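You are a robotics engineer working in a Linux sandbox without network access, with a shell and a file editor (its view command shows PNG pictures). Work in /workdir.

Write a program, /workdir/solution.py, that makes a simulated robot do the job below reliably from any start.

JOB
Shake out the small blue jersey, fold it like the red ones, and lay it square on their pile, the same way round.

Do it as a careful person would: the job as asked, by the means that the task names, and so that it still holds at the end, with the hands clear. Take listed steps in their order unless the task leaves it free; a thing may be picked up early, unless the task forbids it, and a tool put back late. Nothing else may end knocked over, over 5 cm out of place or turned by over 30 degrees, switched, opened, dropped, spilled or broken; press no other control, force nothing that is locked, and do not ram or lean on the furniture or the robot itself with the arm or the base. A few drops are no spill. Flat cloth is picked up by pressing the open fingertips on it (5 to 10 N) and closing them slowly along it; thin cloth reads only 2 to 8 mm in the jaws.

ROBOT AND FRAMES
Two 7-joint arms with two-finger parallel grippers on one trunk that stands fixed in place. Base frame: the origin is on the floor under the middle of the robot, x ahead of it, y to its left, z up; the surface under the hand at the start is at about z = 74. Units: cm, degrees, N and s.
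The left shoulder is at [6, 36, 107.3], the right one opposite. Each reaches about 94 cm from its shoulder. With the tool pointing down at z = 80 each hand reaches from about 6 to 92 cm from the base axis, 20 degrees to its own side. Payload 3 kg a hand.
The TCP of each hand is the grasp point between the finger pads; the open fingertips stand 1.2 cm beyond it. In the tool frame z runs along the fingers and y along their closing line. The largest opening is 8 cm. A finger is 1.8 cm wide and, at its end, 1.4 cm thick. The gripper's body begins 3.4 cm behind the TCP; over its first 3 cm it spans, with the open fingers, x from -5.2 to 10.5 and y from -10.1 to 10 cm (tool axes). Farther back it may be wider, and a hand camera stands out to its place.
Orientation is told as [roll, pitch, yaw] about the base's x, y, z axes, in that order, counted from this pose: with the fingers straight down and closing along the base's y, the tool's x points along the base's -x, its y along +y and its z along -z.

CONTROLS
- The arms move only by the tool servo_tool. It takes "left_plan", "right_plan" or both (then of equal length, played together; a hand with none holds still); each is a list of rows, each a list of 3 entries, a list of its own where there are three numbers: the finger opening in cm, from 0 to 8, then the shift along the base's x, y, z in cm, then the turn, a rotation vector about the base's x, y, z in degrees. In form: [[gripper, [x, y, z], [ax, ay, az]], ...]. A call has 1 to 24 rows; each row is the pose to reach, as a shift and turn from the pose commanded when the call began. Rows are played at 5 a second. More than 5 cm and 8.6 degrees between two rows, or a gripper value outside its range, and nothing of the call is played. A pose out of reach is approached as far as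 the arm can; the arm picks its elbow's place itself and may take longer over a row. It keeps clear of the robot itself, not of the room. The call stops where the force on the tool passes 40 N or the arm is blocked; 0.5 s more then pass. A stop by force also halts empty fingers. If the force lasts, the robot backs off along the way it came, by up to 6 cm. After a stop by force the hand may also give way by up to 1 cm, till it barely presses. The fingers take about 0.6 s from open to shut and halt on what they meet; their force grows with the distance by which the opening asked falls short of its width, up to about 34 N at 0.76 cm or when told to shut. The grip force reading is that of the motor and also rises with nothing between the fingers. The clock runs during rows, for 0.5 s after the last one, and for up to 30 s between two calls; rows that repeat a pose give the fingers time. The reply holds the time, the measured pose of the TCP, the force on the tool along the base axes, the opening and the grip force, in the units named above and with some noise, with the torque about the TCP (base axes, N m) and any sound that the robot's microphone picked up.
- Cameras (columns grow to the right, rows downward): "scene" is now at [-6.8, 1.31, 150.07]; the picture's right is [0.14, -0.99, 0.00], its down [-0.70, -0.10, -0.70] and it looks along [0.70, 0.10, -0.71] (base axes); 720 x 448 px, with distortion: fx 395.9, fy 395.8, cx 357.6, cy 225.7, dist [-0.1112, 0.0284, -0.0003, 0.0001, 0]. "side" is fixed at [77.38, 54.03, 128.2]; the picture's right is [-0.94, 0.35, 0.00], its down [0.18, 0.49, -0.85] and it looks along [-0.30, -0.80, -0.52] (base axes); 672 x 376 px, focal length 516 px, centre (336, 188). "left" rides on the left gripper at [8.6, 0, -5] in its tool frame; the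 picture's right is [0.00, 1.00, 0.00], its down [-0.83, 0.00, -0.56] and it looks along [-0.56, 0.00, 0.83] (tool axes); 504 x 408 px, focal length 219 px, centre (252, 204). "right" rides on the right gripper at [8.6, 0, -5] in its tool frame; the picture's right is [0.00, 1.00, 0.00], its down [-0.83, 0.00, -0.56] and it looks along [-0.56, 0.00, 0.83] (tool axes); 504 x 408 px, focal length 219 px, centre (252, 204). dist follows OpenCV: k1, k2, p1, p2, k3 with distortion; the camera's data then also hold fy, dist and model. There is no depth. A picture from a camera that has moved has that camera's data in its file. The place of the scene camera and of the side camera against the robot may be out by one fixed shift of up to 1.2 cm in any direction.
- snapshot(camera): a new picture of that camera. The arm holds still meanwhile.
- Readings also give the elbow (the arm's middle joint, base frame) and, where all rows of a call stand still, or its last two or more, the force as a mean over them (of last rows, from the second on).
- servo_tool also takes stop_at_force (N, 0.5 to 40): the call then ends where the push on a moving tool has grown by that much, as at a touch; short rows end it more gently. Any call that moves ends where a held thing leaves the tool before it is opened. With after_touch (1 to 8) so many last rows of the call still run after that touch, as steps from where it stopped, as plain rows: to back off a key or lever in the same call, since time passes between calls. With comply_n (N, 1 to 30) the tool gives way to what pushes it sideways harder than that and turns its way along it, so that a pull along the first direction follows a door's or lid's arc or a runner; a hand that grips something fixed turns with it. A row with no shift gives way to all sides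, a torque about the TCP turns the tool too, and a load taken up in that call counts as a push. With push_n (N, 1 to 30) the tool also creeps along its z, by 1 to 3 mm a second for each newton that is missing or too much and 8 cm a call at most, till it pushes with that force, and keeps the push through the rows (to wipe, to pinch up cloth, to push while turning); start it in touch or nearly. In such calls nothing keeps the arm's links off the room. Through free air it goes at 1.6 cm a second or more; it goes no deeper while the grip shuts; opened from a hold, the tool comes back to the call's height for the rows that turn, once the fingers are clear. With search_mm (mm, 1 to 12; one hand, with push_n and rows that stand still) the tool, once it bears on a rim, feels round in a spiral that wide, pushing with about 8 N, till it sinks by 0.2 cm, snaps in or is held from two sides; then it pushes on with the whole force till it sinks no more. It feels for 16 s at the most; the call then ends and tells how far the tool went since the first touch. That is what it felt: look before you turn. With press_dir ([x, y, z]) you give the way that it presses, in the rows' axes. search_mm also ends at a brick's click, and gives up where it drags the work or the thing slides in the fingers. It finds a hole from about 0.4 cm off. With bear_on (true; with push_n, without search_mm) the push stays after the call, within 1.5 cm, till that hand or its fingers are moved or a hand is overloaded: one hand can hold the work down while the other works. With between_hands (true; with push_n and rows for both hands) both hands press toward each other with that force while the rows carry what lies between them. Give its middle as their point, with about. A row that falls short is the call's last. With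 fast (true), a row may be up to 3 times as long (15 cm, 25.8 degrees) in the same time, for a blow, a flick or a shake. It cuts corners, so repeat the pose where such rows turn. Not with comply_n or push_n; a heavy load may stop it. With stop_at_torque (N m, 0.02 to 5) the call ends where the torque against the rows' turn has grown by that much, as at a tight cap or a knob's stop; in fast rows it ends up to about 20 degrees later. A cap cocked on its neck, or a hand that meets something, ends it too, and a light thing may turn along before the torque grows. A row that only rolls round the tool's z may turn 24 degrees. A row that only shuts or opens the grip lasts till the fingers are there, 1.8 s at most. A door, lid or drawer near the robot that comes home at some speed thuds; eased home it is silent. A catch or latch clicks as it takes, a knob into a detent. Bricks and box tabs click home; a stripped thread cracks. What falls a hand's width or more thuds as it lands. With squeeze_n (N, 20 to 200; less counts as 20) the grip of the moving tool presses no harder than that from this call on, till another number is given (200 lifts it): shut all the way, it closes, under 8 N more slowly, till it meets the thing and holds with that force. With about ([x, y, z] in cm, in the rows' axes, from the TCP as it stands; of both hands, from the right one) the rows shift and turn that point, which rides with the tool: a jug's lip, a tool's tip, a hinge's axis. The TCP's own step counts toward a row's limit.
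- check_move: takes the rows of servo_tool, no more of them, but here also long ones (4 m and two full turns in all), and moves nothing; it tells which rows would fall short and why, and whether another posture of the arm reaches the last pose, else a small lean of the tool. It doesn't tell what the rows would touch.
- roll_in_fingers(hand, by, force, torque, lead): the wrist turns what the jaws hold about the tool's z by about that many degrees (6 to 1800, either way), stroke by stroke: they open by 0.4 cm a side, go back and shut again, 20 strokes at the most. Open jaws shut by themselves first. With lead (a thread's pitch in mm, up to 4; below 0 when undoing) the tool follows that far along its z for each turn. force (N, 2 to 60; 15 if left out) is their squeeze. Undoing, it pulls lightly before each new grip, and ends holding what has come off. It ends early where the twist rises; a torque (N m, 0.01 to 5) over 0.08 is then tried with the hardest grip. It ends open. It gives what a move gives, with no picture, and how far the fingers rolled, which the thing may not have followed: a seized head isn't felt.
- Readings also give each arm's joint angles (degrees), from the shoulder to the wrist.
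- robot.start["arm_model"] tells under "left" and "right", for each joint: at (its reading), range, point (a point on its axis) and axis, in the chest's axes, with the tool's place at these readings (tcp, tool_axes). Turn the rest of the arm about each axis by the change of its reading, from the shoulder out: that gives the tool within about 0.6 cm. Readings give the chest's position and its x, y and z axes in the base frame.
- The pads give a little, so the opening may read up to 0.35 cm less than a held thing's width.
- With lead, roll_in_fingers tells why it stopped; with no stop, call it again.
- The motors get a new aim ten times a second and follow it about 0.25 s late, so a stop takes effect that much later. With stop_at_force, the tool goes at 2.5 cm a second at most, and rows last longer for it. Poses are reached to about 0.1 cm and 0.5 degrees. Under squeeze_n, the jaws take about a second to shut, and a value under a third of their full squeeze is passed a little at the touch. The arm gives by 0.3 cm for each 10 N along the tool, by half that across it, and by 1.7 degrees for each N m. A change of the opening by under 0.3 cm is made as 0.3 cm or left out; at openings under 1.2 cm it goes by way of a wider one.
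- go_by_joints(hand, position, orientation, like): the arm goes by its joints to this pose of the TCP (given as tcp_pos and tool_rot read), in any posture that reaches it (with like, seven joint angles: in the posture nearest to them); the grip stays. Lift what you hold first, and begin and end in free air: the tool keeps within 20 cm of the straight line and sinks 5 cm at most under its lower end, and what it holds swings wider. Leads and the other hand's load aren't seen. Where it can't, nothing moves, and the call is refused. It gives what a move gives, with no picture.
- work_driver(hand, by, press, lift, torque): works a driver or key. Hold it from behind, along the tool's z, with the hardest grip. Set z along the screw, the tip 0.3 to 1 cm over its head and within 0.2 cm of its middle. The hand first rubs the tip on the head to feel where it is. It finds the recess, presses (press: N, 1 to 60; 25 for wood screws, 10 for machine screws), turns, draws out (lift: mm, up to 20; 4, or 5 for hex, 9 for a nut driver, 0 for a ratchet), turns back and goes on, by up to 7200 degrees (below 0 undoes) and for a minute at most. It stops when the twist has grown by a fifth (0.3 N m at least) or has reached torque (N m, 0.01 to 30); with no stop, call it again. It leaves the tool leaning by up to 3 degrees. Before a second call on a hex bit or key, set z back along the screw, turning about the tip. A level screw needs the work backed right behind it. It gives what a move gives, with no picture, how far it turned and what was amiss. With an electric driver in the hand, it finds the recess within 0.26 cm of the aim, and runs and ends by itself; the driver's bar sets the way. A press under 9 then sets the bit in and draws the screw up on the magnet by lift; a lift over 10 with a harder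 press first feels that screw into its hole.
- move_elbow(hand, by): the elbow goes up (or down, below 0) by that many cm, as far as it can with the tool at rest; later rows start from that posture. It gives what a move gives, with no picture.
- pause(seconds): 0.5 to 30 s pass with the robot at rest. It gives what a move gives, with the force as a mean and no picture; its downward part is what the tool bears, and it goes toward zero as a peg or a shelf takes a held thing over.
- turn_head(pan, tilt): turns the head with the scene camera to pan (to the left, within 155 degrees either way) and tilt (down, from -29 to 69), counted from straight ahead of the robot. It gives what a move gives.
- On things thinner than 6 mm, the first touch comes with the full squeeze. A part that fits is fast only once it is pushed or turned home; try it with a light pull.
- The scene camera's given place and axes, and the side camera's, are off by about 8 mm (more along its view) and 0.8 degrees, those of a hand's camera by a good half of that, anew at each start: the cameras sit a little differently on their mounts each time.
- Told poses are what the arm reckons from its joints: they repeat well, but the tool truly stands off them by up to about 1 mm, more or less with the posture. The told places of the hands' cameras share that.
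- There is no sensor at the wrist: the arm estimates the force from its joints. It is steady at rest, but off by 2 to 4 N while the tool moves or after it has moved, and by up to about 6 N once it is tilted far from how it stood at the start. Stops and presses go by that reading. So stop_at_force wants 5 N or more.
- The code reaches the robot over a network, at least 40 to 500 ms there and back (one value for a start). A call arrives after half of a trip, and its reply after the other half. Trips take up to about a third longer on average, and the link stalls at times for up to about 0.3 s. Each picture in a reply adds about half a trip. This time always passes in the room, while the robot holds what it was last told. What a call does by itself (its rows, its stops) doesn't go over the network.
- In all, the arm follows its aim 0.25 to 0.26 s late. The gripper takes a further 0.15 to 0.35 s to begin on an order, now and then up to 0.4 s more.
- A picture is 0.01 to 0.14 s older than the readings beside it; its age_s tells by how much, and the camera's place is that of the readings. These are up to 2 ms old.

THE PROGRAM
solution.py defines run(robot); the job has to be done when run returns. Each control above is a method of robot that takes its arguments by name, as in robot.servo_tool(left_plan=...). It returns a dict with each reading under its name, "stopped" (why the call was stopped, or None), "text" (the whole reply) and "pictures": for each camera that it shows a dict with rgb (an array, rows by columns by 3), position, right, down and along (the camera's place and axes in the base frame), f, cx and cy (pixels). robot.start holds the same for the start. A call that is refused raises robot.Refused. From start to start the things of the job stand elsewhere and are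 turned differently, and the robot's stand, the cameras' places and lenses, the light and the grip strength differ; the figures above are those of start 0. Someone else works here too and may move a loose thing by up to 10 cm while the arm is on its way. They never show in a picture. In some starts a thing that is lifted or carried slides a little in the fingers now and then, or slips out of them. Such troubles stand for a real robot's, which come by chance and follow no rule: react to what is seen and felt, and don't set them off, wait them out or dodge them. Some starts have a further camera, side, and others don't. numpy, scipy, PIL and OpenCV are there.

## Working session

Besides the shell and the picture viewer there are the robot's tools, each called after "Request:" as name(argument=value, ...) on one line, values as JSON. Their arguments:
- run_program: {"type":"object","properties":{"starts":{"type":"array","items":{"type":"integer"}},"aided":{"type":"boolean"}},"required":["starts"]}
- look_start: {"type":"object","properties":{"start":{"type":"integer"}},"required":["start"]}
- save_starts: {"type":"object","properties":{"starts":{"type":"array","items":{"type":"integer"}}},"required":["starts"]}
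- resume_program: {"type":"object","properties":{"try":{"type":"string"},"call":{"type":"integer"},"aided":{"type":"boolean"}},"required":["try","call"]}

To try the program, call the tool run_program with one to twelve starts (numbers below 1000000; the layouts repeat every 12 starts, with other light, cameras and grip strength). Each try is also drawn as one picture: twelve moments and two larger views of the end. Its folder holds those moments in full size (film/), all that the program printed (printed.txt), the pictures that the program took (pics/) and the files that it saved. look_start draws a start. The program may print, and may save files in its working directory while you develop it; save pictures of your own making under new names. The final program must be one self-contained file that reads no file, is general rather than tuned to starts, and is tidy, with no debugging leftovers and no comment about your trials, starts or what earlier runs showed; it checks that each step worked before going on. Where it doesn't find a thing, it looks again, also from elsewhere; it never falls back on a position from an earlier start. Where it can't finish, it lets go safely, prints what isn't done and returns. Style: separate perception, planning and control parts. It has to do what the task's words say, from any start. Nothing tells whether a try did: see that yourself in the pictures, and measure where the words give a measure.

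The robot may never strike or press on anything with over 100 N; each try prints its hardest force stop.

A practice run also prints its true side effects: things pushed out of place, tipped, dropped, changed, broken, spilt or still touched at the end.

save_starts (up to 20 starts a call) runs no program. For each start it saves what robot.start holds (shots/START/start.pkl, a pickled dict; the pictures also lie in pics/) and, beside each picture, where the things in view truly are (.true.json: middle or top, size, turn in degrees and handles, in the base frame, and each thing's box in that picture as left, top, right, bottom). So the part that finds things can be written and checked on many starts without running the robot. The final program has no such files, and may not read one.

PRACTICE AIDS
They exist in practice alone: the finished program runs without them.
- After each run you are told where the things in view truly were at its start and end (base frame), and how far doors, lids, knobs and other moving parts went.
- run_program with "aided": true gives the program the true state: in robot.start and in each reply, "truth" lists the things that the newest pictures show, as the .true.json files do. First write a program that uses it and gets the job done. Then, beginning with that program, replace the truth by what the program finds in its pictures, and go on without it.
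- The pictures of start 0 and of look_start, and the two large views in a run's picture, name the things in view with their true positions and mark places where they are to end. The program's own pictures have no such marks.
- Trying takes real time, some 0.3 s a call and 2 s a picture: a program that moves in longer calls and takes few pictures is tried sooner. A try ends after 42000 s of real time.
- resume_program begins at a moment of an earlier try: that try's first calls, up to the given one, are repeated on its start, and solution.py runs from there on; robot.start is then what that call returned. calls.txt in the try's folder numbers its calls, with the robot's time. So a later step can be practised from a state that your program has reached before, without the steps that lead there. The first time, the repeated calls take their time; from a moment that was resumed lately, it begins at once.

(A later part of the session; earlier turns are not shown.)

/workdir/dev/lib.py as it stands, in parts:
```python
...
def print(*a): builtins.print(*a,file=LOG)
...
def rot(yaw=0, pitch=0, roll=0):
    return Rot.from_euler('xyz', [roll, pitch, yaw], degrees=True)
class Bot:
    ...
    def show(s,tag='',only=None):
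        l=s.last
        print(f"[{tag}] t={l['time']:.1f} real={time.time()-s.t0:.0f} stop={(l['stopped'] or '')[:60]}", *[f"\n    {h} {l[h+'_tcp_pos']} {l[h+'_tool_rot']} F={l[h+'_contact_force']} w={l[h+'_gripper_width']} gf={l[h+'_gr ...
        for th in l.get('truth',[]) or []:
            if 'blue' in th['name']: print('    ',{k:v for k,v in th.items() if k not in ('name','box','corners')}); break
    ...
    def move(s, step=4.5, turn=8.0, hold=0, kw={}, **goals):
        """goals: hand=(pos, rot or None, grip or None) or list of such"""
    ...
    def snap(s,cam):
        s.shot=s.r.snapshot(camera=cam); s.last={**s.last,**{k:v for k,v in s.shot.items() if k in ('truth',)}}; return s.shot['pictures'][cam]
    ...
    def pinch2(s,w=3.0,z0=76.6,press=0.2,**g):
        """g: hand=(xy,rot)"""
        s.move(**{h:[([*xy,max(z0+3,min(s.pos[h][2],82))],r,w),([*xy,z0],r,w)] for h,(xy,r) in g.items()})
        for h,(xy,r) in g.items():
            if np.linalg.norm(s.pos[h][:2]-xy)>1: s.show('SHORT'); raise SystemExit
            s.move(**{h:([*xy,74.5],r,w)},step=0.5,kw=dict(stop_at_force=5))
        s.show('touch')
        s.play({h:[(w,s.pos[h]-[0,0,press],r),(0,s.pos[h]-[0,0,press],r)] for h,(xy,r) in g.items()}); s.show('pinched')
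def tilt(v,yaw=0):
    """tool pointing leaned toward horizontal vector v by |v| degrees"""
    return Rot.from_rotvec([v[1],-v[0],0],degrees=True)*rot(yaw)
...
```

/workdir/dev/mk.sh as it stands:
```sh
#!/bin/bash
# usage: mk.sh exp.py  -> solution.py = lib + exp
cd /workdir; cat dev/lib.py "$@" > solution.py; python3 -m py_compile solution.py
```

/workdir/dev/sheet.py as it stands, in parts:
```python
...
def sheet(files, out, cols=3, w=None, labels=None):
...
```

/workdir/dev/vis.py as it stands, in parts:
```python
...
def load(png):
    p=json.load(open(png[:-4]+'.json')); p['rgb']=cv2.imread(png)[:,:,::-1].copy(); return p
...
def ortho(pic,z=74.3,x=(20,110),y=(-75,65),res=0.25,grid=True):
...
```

Request:
resume_program(try="006_start4", call=22, aided=true)

```text
start 4: the program ran to its end; ended at 125 s after 38 calls; force stops 0; side effects: none; picture: runs/007_start4/film.png
truly, at the start (base frame, cm): small blue jersey middle [72.6, -5.1, 76.2], its own corners (two of the hem, then the upper outer ends) [[66.5, -6.1, 74.2], [65.6, -0.6, 74.2], [74.7, -2.1, 75.4], [80.0, -5.9, 75.7]], the middle of its top edge [72.9, 7.1, 74.2], 20% lying open; folded red jersey middle [72.5, -40.6, 77.8], turned -89.0 degrees; folded red jersey middle [72.0, -41.0, 75.3], turned -91.0 degrees
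truly, at the end (base frame, cm): small blue jersey middle [54.7, 15.2, 75.1], its own corners (two of the hem, then the upper outer ends) [[45.2, 11.4, 74.6], [43.1, 19.0, 75.3], [66.3, 16.1, 75.4], [65.9, 12.2, 75.2]], the middle of its top edge [74.1, 15.4, 74.2], 44% lying open
```

```bash
cd /workdir; d=$(ls -d runs/* | tail -1); ls $d $d/pics | grep -v json | tr '\n' ' '; cut -c1-200 $d/log.txt
```

```text
runs/007_start4: calls.txt film film.png log.txt pics printed.txt solution.py  runs/007_start4/pics: 031_scene.png 040_scene.png 041_side.png 046_right.png 049_left.png 050_right.png 058_scene.png 059_left.png 060_right.png 063_scene.png 064_left.png 068_scene.png 070_scene.png 071_right.png 075_right.png 076_scene.png 078_right.png [touch] t=62.5 real=104 stop=stopped in row 5 (right hand): the force on the tool changed 
    left [62.32, 25.48, 75.58] [-0.1, -0.3, -90.2] F=[0.6, -0.7, 1.6] w=3.04 gf=0.0 
    right [63.2, 3.81, 75.53] [0.1, 0.0, 89.8] F=[0.1, 0.7, 2.2] w=3.02 gf=0.0
     {'centre': [76.4, 15.2, 74.7], 'top_z': 77.7, 'own_corners': [[81.9, -21.1, 75.5], [82.4, 42.7, 74.2], [75.2, 30.0, 74.7], [73.2, 1.3, 74.1]], 'lies_open': 0.59, 'neck': [69.8, 16.7, 74.2]}
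[pinched] t=68.5 real=256 stop= 
    left [62.37, 25.5, 75.51] [0.2, 0.0, -90.2] F=[1.0, -0.8, 4.4] w=0.32 gf=6.3 
    right [63.2, 3.81, 75.5] [-0.1, -0.2, 89.9] F=[-0.4, 0.5, 5.7] w=0.4 gf=11.3
     {'centre': [76.0, 15.1, 74.7], 'top_z': 77.6, 'own_corners': [[81.7, -21.1, 75.5], [82.4, 42.7, 74.2], [74.9, 30.1, 74.7], [72.9, 1.3, 74.1]], 'lies_open': 0.57, 'neck': [69.5, 16.7, 74.2]}
[lifted] t=71.6 real=346 stop= 
    left [76.98, 25.4, 112.0] [34.8, -0.2, -89.9] F=[0.3, 0.2, -1.8] w=0.32 gf=5.8 
    right [77.01, 3.58, 111.97] [-34.9, 0.1, 90.1] F=[2.5, 0.5, 0.4] w=0.4 gf=10.8
     {'centre': [78.9, 14.8, 90.4], 'top_z': 111.8, 'own_corners': [[80.7, -9.6, 75.1], [80.1, 36.2, 74.3], [77.1, 28.3, 84.0], [78.6, 1.0, 82.9]], 'lies_open': 0.17, 'neck': [77.9, 15.1, 78.1]}
[laid] t=75.8 real=421 stop= 
    left [41.49, 25.44, 75.61] [-0.1, -0.1, -89.7] F=[3.0, -1.0, 3.3] w=0.31 gf=5.5 
    right [41.53, 3.62, 75.59] [-0.3, -0.2, 90.1] F=[2.3, 1.0, 5.4] w=0.38 gf=10.4
     {'centre': [62.1, 14.7, 74.6], 'top_z': 77.0, 'own_corners': [[79.8, -9.0, 74.2], [80.2, 35.9, 74.4], [66.8, 29.7, 74.8], [68.9, 0.1, 74.1]], 'lies_open': 0.77, 'neck': [74.2, 15.6, 74.3]}
[open] t=78.0 real=464 stop= 
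    left [41.47, 25.45, 75.69] [-0.2, -0.1, -89.8] F=[1.9, 0.0, -0.6] w=3.01 gf=0.0 
    right [41.53, 3.61, 75.65] [-0.2, 0.0, 90.0] F=[2.1, 2.5, 0.1] w=2.97 gf=0.0
     {'centre': [62.2, 14.7, 74.6], 'top_z': 77.0, 'own_corners': [[79.8, -9.0, 74.2], [80.2, 35.9, 74.4], [66.9, 29.7, 74.8], [69.0, 0.1, 74.2]], 'lies_open': 0.78, 'neck': [74.2, 15.6, 74.3]}
[flat] t=81.8 real=491 stop= 
    left [49.97, 45.06, 100.02] [0.2, 0.0, -30.1] F=[1.2, 0.6, -0.1] w=4.01 gf=0.2 
    right [55.01, 11.44, 109.94] [0.0, 12.0, -0.1] F=[0.2, 3.2, 0.4] w=7.99 gf=0.1
     {'centre': [62.2, 14.7, 74.6], 'top_z': 77.0, 'own_corners': [[79.8, -9.0, 74.2], [80.2, 35.9, 74.4], [66.9, 29.7, 74.8], [69.0, 0.1, 74.2]], 'lies_open': 0.78, 'neck': [74.2, 15.6, 74.3]}
[77.92019624 34.87408831] -155.77225468204585 [77.82818187 -7.46314175] 142.06672971640108
[touch] t=93.4 real=603 stop=stopped in row 6 (right hand): the force on the tool changed 
    left [77.95, 34.76, 75.6] [-0.1, -0.1, -155.5] F=[1.0, -0.1, -0.9] w=4.01 gf=0.0 
    right [77.81, -7.49, 75.47] [0.1, 0.1, 141.9] F=[0.3, 1.7, 2.4] w=4.0 gf=0.3
     {'centre': [62.2, 14.7, 74.6], 'top_z': 77.0, 'own_corners': [[79.8, -9.0, 74.2], [80.3, 35.8, 74.3], [66.9, 29.7, 74.8], [69.0, 0.1, 74.2]], 'lies_open': 0.79, 'neck': [74.2, 15.6, 74.3]}
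[pinched] t=95.1 real=644 stop= 
    left [78.0, 34.71, 75.54] [0.0, 0.0, -155.5] F=[0.6, -0.4, 1.8] w=0.34 gf=40.4 
    right [77.86, -7.48, 75.45] [0.0, 0.1, 141.9] F=[0.8, 1.1, 3.1] w=0.47 gf=39.6
     {'centre': [62.2, 14.7, 74.6], 'top_z': 76.9, 'own_corners': [[79.3, -9.2, 74.2], [80.2, 36.2, 74.8], [66.9, 29.7, 74.8], [69.0, 0.1, 74.2]], 'lies_open': 0.77, 'neck': [74.2, 15.6, 74.3]}
[spread] t=98.8 real=787 stop= 
    left [53.46, 48.35, 77.4] [-0.2, -0.1, -58.2] F=[1.8, 0.4, -0.7] w=0.32 gf=40.3 
    right [53.45, -17.1, 77.35] [0.0, -0.3, 58.1] F=[0.4, 3.2, 0.8] w=0.43 gf=39.8
     {'centre': [57.3, 15.3, 74.7], 'top_z': 78.2, 'own_corners': [[51.9, -18.6, 76.2], [51.5, 50.2, 76.7], [67.6, 30.3, 74.7], [69.5, -0.2, 74.1]], 'lies_open': 0.87, 'neck': [74.3, 15.5, 74.2]}
[over] t=104.7 real=974 stop= 
    left [53.48, 3.22, 79.41] [0.1, 0.2, -89.8] F=[-0.8, 0.3, -1.4] w=0.32 gf=40.2 
    right [53.48, -17.12, 77.37] [0.0, -0.3, 58.1] F=[1.2, 0.0, 1.7] w=0.43 gf=40.1
     {'centre': [57.0, 8.0, 75.0], 'top_z': 80.2, 'own_corners': [[51.9, -18.6, 76.2], [52.8, 5.9, 78.8], [66.2, 17.6, 75.5], [69.5, -0.2, 74.1]], 'lies_open': 0.64, 'neck': [74.1, 15.6, 74.2]}
[down] t=108.0 real=1043 stop= 
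    left [46.19, 18.23, 76.92] [0.2, 0.1, -89.9] F=[-0.2, -1.2, 0.7] w=4.03 gf=0.1 
    right [53.49, -17.12, 77.36] [0.0, -0.3, 58.1] F=[0.7, 1.4, 1.8] w=0.43 gf=40.2
     {'centre': [56.2, 9.4, 74.8], 'top_z': 77.6, 'own_corners': [[51.9, -18.6, 76.2], [44.3, 20.4, 74.9], [66.4, 16.1, 75.4], [69.5, -0.2, 74.1]], 'lies_open': 0.65, 'neck': [74.1, 15.6, 74.2]}
[over] t=115.3 real=1245 stop= 
    left [49.97, 42.11, 100.01] [-0.1, -0.2, -29.9] F=[0.3, -0.4, -1.0] w=4.03 gf=0.0 
    right [53.5, 28.1, 79.46] [-0.1, -0.1, 90.1] F=[1.7, 1.3, 2.5] w=0.43 gf=39.7
     {'centre': [55.5, 16.9, 75.3], 'top_z': 79.7, 'own_corners': [[52.9, 26.0, 78.2], [44.3, 20.4, 74.9], [66.3, 16.1, 75.4], [65.6, 12.2, 75.2]], 'lies_open': 0.46, 'neck': [74.1, 15.4, 74.2]}
[down] t=118.6 real=1311 stop= 
    left [49.98, 42.12, 100.01] [-0.1, -0.2, -29.9] F=[1.3, 0.2, -1.2] w=4.03 gf=0.1 
    right [46.21, 13.09, 76.85] [-0.2, -0.1, 89.9] F=[0.1, 1.7, -0.1] w=4.03 gf=0.0
     {'centre': [54.7, 15.2, 75.1], 'top_z': 77.9, 'own_corners': [[45.2, 11.4, 74.6], [43.1, 19.0, 75.3], [66.3, 16.1, 75.4], [65.9, 12.2, 75.2]], 'lies_open': 0.44, 'neck': [74.1, 15.4, 74.2]}
[sleeves] t=122.1 real=1341 stop= 
    left [50.03, 45.07, 100.04] [-0.1, -0.2, -29.9] F=[0.1, 0.1, -2.1] w=4.03 gf=0.1 
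    right [54.98, 12.53, 109.94] [0.1, 12.1, -0.2] F=[-1.0, 1.1, 1.0] w=7.99 gf=0.1
     {'centre': [54.7, 15.2, 75.1], 'top_z': 77.9, 'own_corners': [[45.2, 11.4, 74.6], [43.1, 19.0, 75.3], [66.3, 16.1, 75.4], [65.9, 12.2, 75.2]], 'lies_open': 0.44, 'neck': [74.1, 15.4, 74.2]}
```

```bash
cd /workdir; tail -3 runs/007_start4/calls.txt; cd dev; cat > o.py <<'E'
import sys
from vis import *; from sheet import sheet
def br(im): return cv2.convertScaleAbs(im,alpha=1.6,beta=-15)
def O(f,z=74.5,x=(35,85),y=(-20,50),res=0.11): return br(ortho(load(f),z,x=x,y=y,res=res))
E
python3 - <<'E'
from o import *
d='../runs/007_start4/pics/'
fs=['040_scene','046_right','058_scene','063_scene','068_scene','070_scene','075_right','078_right','064_left']
sheet([cv2.imread(d+fs[0]+'.png')]+[O(d+f+'.png',75,x=(38,86),y=(-22,50)) for f in fs[1:8]]+[cv2.imread(d+fs[8]+'.png')[:340]],'../view/a.png',3,640,labels=fs)
E
```

```text
58 122.7 s snapshot
59 124.5 s servo_tool
60 124.8 s snapshot
```

View /workdir/view/a.png

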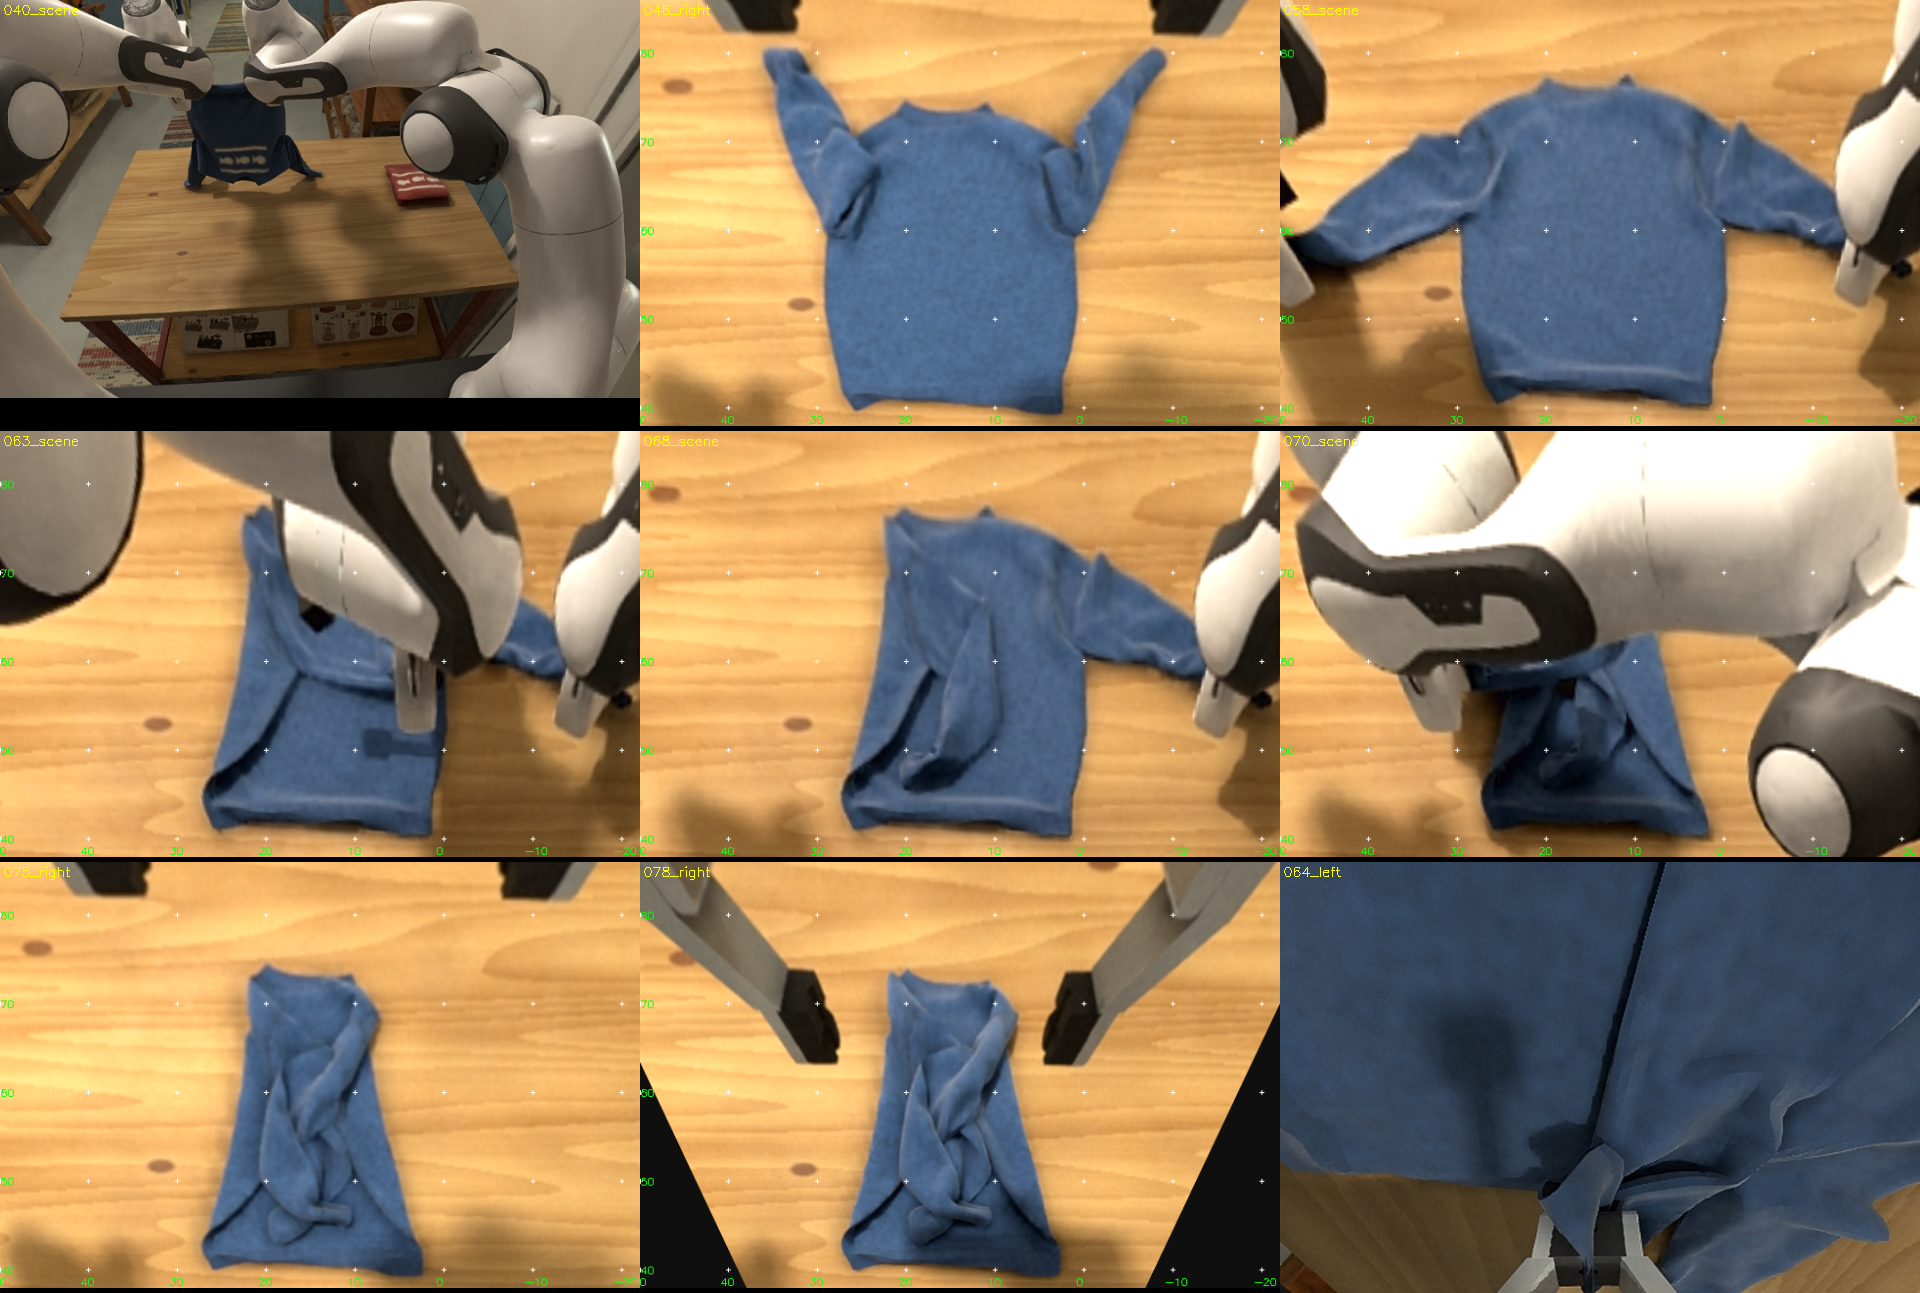

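```bash
cd /workdir
cat > dev/e6.py <<'E'
def project(pic,P):
    d=np.asarray(P,float)-pic['position']; z=np.maximum(d@np.array(pic['along']),1e-3)
    return np.stack([pic['cx']+pic['f']*(d@np.array(pic['right']))/z,pic['cy']+pic['f']*(d@np.array(pic['down']))/z],-1)
def pts(pic,z):
    X,Y=np.meshgrid(np.arange(30,90,.2),np.arange(-20,45,.2),indexing='ij'); uv=project(pic,np.stack([X,Y,np.full_like(X,z)],-1)).astype(np.float32)
    im=cv2.remap(np.ascontiguousarray(pic['rgb']),uv[...,0],uv[...,1],cv2.INTER_LINEAR).astype(float)
    m=cv2.morphologyEx(((im[...,2]-im[...,0])/(im.sum(-1)+20)>0.06).astype(np.uint8),cv2.MORPH_OPEN,np.ones((3,3)))>0
    return np.stack([X[m],Y[m]],-1)
def run(robot):
    b=Bot(robot); L=rot(-90); R=rot(90); cy=14.8
    def look(tag,x=55,z=100):
        b.move(left=[(b.pos['left']+[0,0,5],),([50,45,100],rot(-60),3)],right=[(b.pos['right']+[0,0,5],),([x,cy,z],rot(0,15),8)]); p=b.snap('right'); b.show(tag); return p
    b.move(left=([43,27,88],L,3),right=([42,2,88],rot(0),3))
    b.pinch2(left=((43,25),L),right=((41.5,3.3),rot(0))); print(b.last['text'][-400:])
    b.move(left=[([43,23,79.5],),([43,18,77.5],),([43,17.5,76.3],),(None,None,2.5),([43,17,82],),([45,40,95],)],step=3); b.snap('scene')
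    b.move(right=[([41.5,5.5,79.5],),([41.5,11,77.5],),([41.5,11.5,76.3],),(None,None,2.5),([41.5,12,82],)],step=3)
    P=pts(look('hem'),75); x1=np.percentile(P[:,0],99.7); x0=np.percentile(P[:,0],0.5); print(x0,x1)
    TL=tilt((0,-10),-90); TR=tilt((0,10),90)
    b.move(left=([70,27,90],TL),right=([70,3,90],TR))
    b.pinch2(z0=77.8,left=((71.3,20.7),TL),right=((69.8,9.0),TR)); print(b.last['text'][-400:])
    xm=(x0+74)/2
    def both(pts,**kw): b.move(left=[([x+.7*(x-xm)/15,20.9,z],) for x,z in pts],right=[([x-.7*(x-xm)/15,8.9,z],) for x,z in pts],**kw)
    both([(69,81),(xm+1,75.5+15)],step=3); b.snap('side'); b.show('apex')
    both([(x0+5,82),(x0+2.5,77.3)],step=3); b.snap('side'); b.snap('scene'); b.show('over')
    b.move(left=(None,None,2.5),right=(None,None,2.5))
    both([(x0-1.5,77.5),(x0-2,82)],step=1.5)
    P=pts(look('half',x=50),76); x1=np.percentile(P[:,0],99); ym=np.mean(np.percentile(P[P[:,0]>x1-5,1],[1,99])); print(x1,ym)
    b.snap('scene'); b.snap('side')
    b.move(right=[([x1,ym,92],rot(90)),([x1-2,ym,86],rot(179))],step=10,turn=20,kw=dict(fast=True))
    b.pinch2(w=4,z0=79,right=((x1-2.6,ym),rot(179))); print(b.last['text'][-400:])
    b.move(right=[([x1-3,ym,80],),([x1-12,ym,94],),([x1-12,ym,102],)],step=3,hold=2); b.snap('scene'); b.snap('side'); b.snap('right'); b.show('hang')
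    b.move(right=[([65,-15,103],rot(90)),([82,-40.6,100],rot(0))],hold=2); b.snap('scene'); b.snap('side'); b.snap('right'); b.show('above')
    b.move(right=[([82,-40.6,96.5],),([68,-40.6,84.5],),([65,-40.6,81.8],)],step=2); b.snap('side'); b.snap('right'); b.show('laid')
    b.move(right=[(None,None,4),([64,-40.6,88],),([74,-40.6,100],rot(0,18),8)]); b.snap('right'); b.snap('side'); b.snap('scene'); b.show('end')
E
dev/mk.sh dev/e6.py
```

```text
(no output)
```

Request:
resume_program(try="007_start4", call=60, aided=true)

```text
start 4: the program ran to its end; ended at 216 s after 46 calls; force stops 1, the hardest at 55 N; side effects: none; picture: runs/008_start4/film.png
truly, at the start (base frame, cm): small blue jersey middle [72.6, -5.1, 76.2], its own corners (two of the hem, then the upper outer ends) [[66.5, -6.1, 74.2], [65.6, -0.6, 74.2], [74.7, -2.1, 75.4], [80.0, -5.9, 75.7]], the middle of its top edge [72.9, 7.1, 74.2], 20% lying open; folded red jersey middle [72.5, -40.6, 77.8], turned -89.0 degrees; folded red jersey middle [72.0, -41.0, 75.3], turned -91.0 degrees
truly, at the end (base frame, cm): small blue jersey middle [72.6, -38.5, 80.7], its own corners (two of the hem, then the upper outer ends) [[72.4, -24.6, 75.2], [75.4, -38.0, 80.2], [70.2, -44.1, 83.7], [78.9, -37.4, 83.2]], the middle of its top edge [76.0, -44.7, 82.7], 20% lying open; folded red jersey middle [72.5, -40.6, 77.8], turned -89.0 degrees; folded red jersey middle [72.0, -41.0, 75.3], turned -91.0 degrees
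```

```bash
cd /workdir; d=$(ls -d runs/* | tail -1); ls $d/pics | grep -v json | tr '\n' ' '; grep -v centre $d/log.txt | cut -c1-200
```

```text
081_right.png 090_scene.png 093_right.png 102_side.png 104_side.png 105_scene.png 109_right.png 110_scene.png 111_side.png 118_scene.png 119_side.png 120_right.png 123_scene.png 124_side.png 125_right.png 127_side.png 128_right.png 131_right.png 132_side.png 133_scene.png [touch] t=132.0 real=91 stop=stopped in row 5 (right hand): the force on the tool changed 
    left [43.05, 24.93, 75.78] [-0.1, 0.1, -90.3] F=[0.9, 1.0, 1.6] w=3.02 gf=0.3 
    right [41.56, 3.29, 75.48] [0.0, -0.1, 0.0] F=[0.2, 2.0, 2.8] w=3.02 gf=0.1
[pinched] t=138.0 real=225 stop= 
    left [43.07, 24.94, 75.68] [0.1, 0.1, -90.2] F=[0.6, 1.1, 6.2] w=0.49 gf=12.0 
    right [41.57, 3.3, 75.45] [0.2, -0.2, 0.0] F=[1.0, 0.9, 5.9] w=0.23 gf=40.5
0.23
right_gripper_force: 40.5
right_joint angles: [48.1, 32.1, -0.2, 128.8, 0.3, 18.9, 47.6]
right_elbow: [21.89, -18.28, 129.69]
left joints allow a turn about the tool's z of: [180.0, -240.0]
right joints allow a turn about the tool's z of: [90.0, -300.0]
chest position: [0.01, 0.0, 107.3]
chest axes: [[1.0, 0.0, 0.0002], [0.0, 1.0, 0.0001], [-0.0002, -0.0001, 1.0]]
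head pan, tilt: [-5.3, 44.1]
[hem] t=146.5 real=409 stop= 
    left [50.21, 46.18, 100.35] [0.2, -2.1, -59.4] F=[0.6, -0.8, -0.2] w=2.97 gf=0.1 
    right [54.99, 14.84, 100.01] [-0.3, 15.0, -0.4] F=[-0.9, 1.8, 0.8] w=7.97 gf=0.1
39.79999999999997 71.99999999999986
[touch] t=157.6 real=491 stop=stopped in row 6 (right hand): the force on the tool changed 
    left [71.3, 20.9, 75.88] [-0.1, -10.2, -89.7] F=[1.8, -0.8, -0.1] w=2.97 gf=0.1 
    right [69.8, 9.19, 75.93] [0.3, -10.2, 89.9] F=[-0.1, -1.0, 3.1] w=2.95 gf=0.3
[pinched] t=163.6 real=595 stop= 
    left [71.28, 20.88, 75.78] [-0.1, -10.1, -90.2] F=[0.3, -0.2, 1.8] w=0.2 gf=8.3 
    right [69.78, 9.24, 75.82] [0.0, -10.1, 90.0] F=[-0.4, -1.1, 5.2] w=0.29 gf=11.3

right_joint angles: [9.7, 74.8, 41.4, 60.8, -39.6, 52.0, -42.8]
right_elbow: [36.7, -25.19, 109.6]
left joints allow a turn about the tool's z of: [150.0, -110.0]
right joints allow a turn about the tool's z of: [120.0, -170.0]
chest position: [-0.0, 0.0, 107.3]
chest axes: [[1.0, 0.0, 0.0002], [0.0, 1.0, 0.0], [-0.0002, 0.0, 1.0]]
head pan, tilt: [-5.3, 44.1]
stops so far: 2, the hardest at 55 N
[apex] t=166.7 real=677 stop= 
    left [57.99, 20.89, 90.46] [-0.1, -10.1, -90.2] F=[1.2, -0.9, -1.2] w=0.2 gf=7.4 
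    right [57.86, 8.76, 90.35] [0.0, -10.0, 90.0] F=[0.8, 0.2, 0.1] w=0.29 gf=10.7
[over] t=169.4 real=749 stop= 
    left [41.55, 20.9, 77.3] [0.1, -10.2, -90.2] F=[0.7, -0.7, -0.5] w=0.2 gf=8.1 
    right [42.94, 8.78, 77.19] [-0.1, -10.1, 90.0] F=[1.0, 0.9, 2.6] w=0.29 gf=11.6
[half] t=177.2 real=844 stop= 
    left [49.99, 45.04, 99.99] [0.0, 0.2, -60.0] F=[1.0, -1.2, -0.3] w=2.99 gf=0.1 
    right [50.01, 14.64, 99.85] [-0.3, 15.0, -0.2] F=[-0.2, 1.3, 0.5] w=7.99 gf=0.1
55.399999999999906 14.29999999999988
[touch] t=184.3 real=931 stop=stopped in row 6 (right hand): the force on the tool changed 
    left [49.98, 44.97, 100.01] [0.0, 0.2, -60.0] F=[1.0, -1.1, 0.0] w=2.99 gf=0.0 
    right [52.9, 14.17, 76.93] [-0.1, 0.2, 179.0] F=[0.0, 0.1, 4.9] w=4.0 gf=0.1
[pinched] t=190.2 real=1191 stop= 
    left [49.99, 44.97, 100.01] [0.0, 0.2, -60.0] F=[1.0, -1.0, 0.0] w=2.99 gf=0.0 
    right [52.82, 14.19, 76.78] [-0.2, 0.1, 178.9] F=[0.7, 1.3, 5.0] w=0.67 gf=20.8
2, -0.14]
right_gripper_width: 0.67
right_gripper_force: 20.8
right_joint angles: [6.4, 66.1, 51.4, 88.4, -59.5, 55.8, -102.1]
right_elbow: [36.12, -26.11, 115.41]
right joints allow a turn about the tool's z of: [270.0, -110.0]
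chest position: [0.01, 0.0, 107.3]
chest axes: [[1.0, 0.0, 0.0001], [0.0, 1.0, 0.0], [-0.0001, 0.0, 1.0]]
head pan, tilt: [-5.3, 44.1]
stops so far: 2, the hardest at 55 N
[hang] t=193.6 real=1343 stop= 
    left [50.0, 44.97, 100.01] [0.0, 0.2, -60.0] F=[1.1, -1.6, -0.4] w=2.99 gf=0.1 
    right [43.3, 14.31, 101.9] [-0.1, -0.1, 178.9] F=[0.8, 1.0, -0.2] w=0.65 gf=20.1
[above] t=201.9 real=1600 stop= 
    left [50.0, 44.95, 100.0] [0.0, 0.2, -60.0] F=[1.0, -1.6, -1.3] w=2.99 gf=0.2 
    right [81.92, -40.59, 99.85] [0.2, -0.1, 0.0] F=[1.4, 0.4, -0.5] w=0.52 gf=40.7
[laid] t=206.6 real=1751 stop= 
    left [50.0, 44.96, 100.0] [0.0, 0.2, -60.0] F=[0.5, -1.2, -1.4] w=2.99 gf=0.1 
    right [64.99, -40.66, 81.86] [0.0, -0.5, 0.0] F=[3.3, 1.2, 5.2] w=0.52 gf=40.3
[end] t=215.0 real=2000 stop= 
    left [50.01, 44.99, 100.0] [0.0, 0.2, -60.0] F=[1.4, -0.4, -1.5] w=2.99 gf=0.0 
    right [73.91, -40.54, 99.85] [0.2, 17.8, 0.3] F=[0.8, 2.5, 1.4] w=7.99 gf=0.1
```

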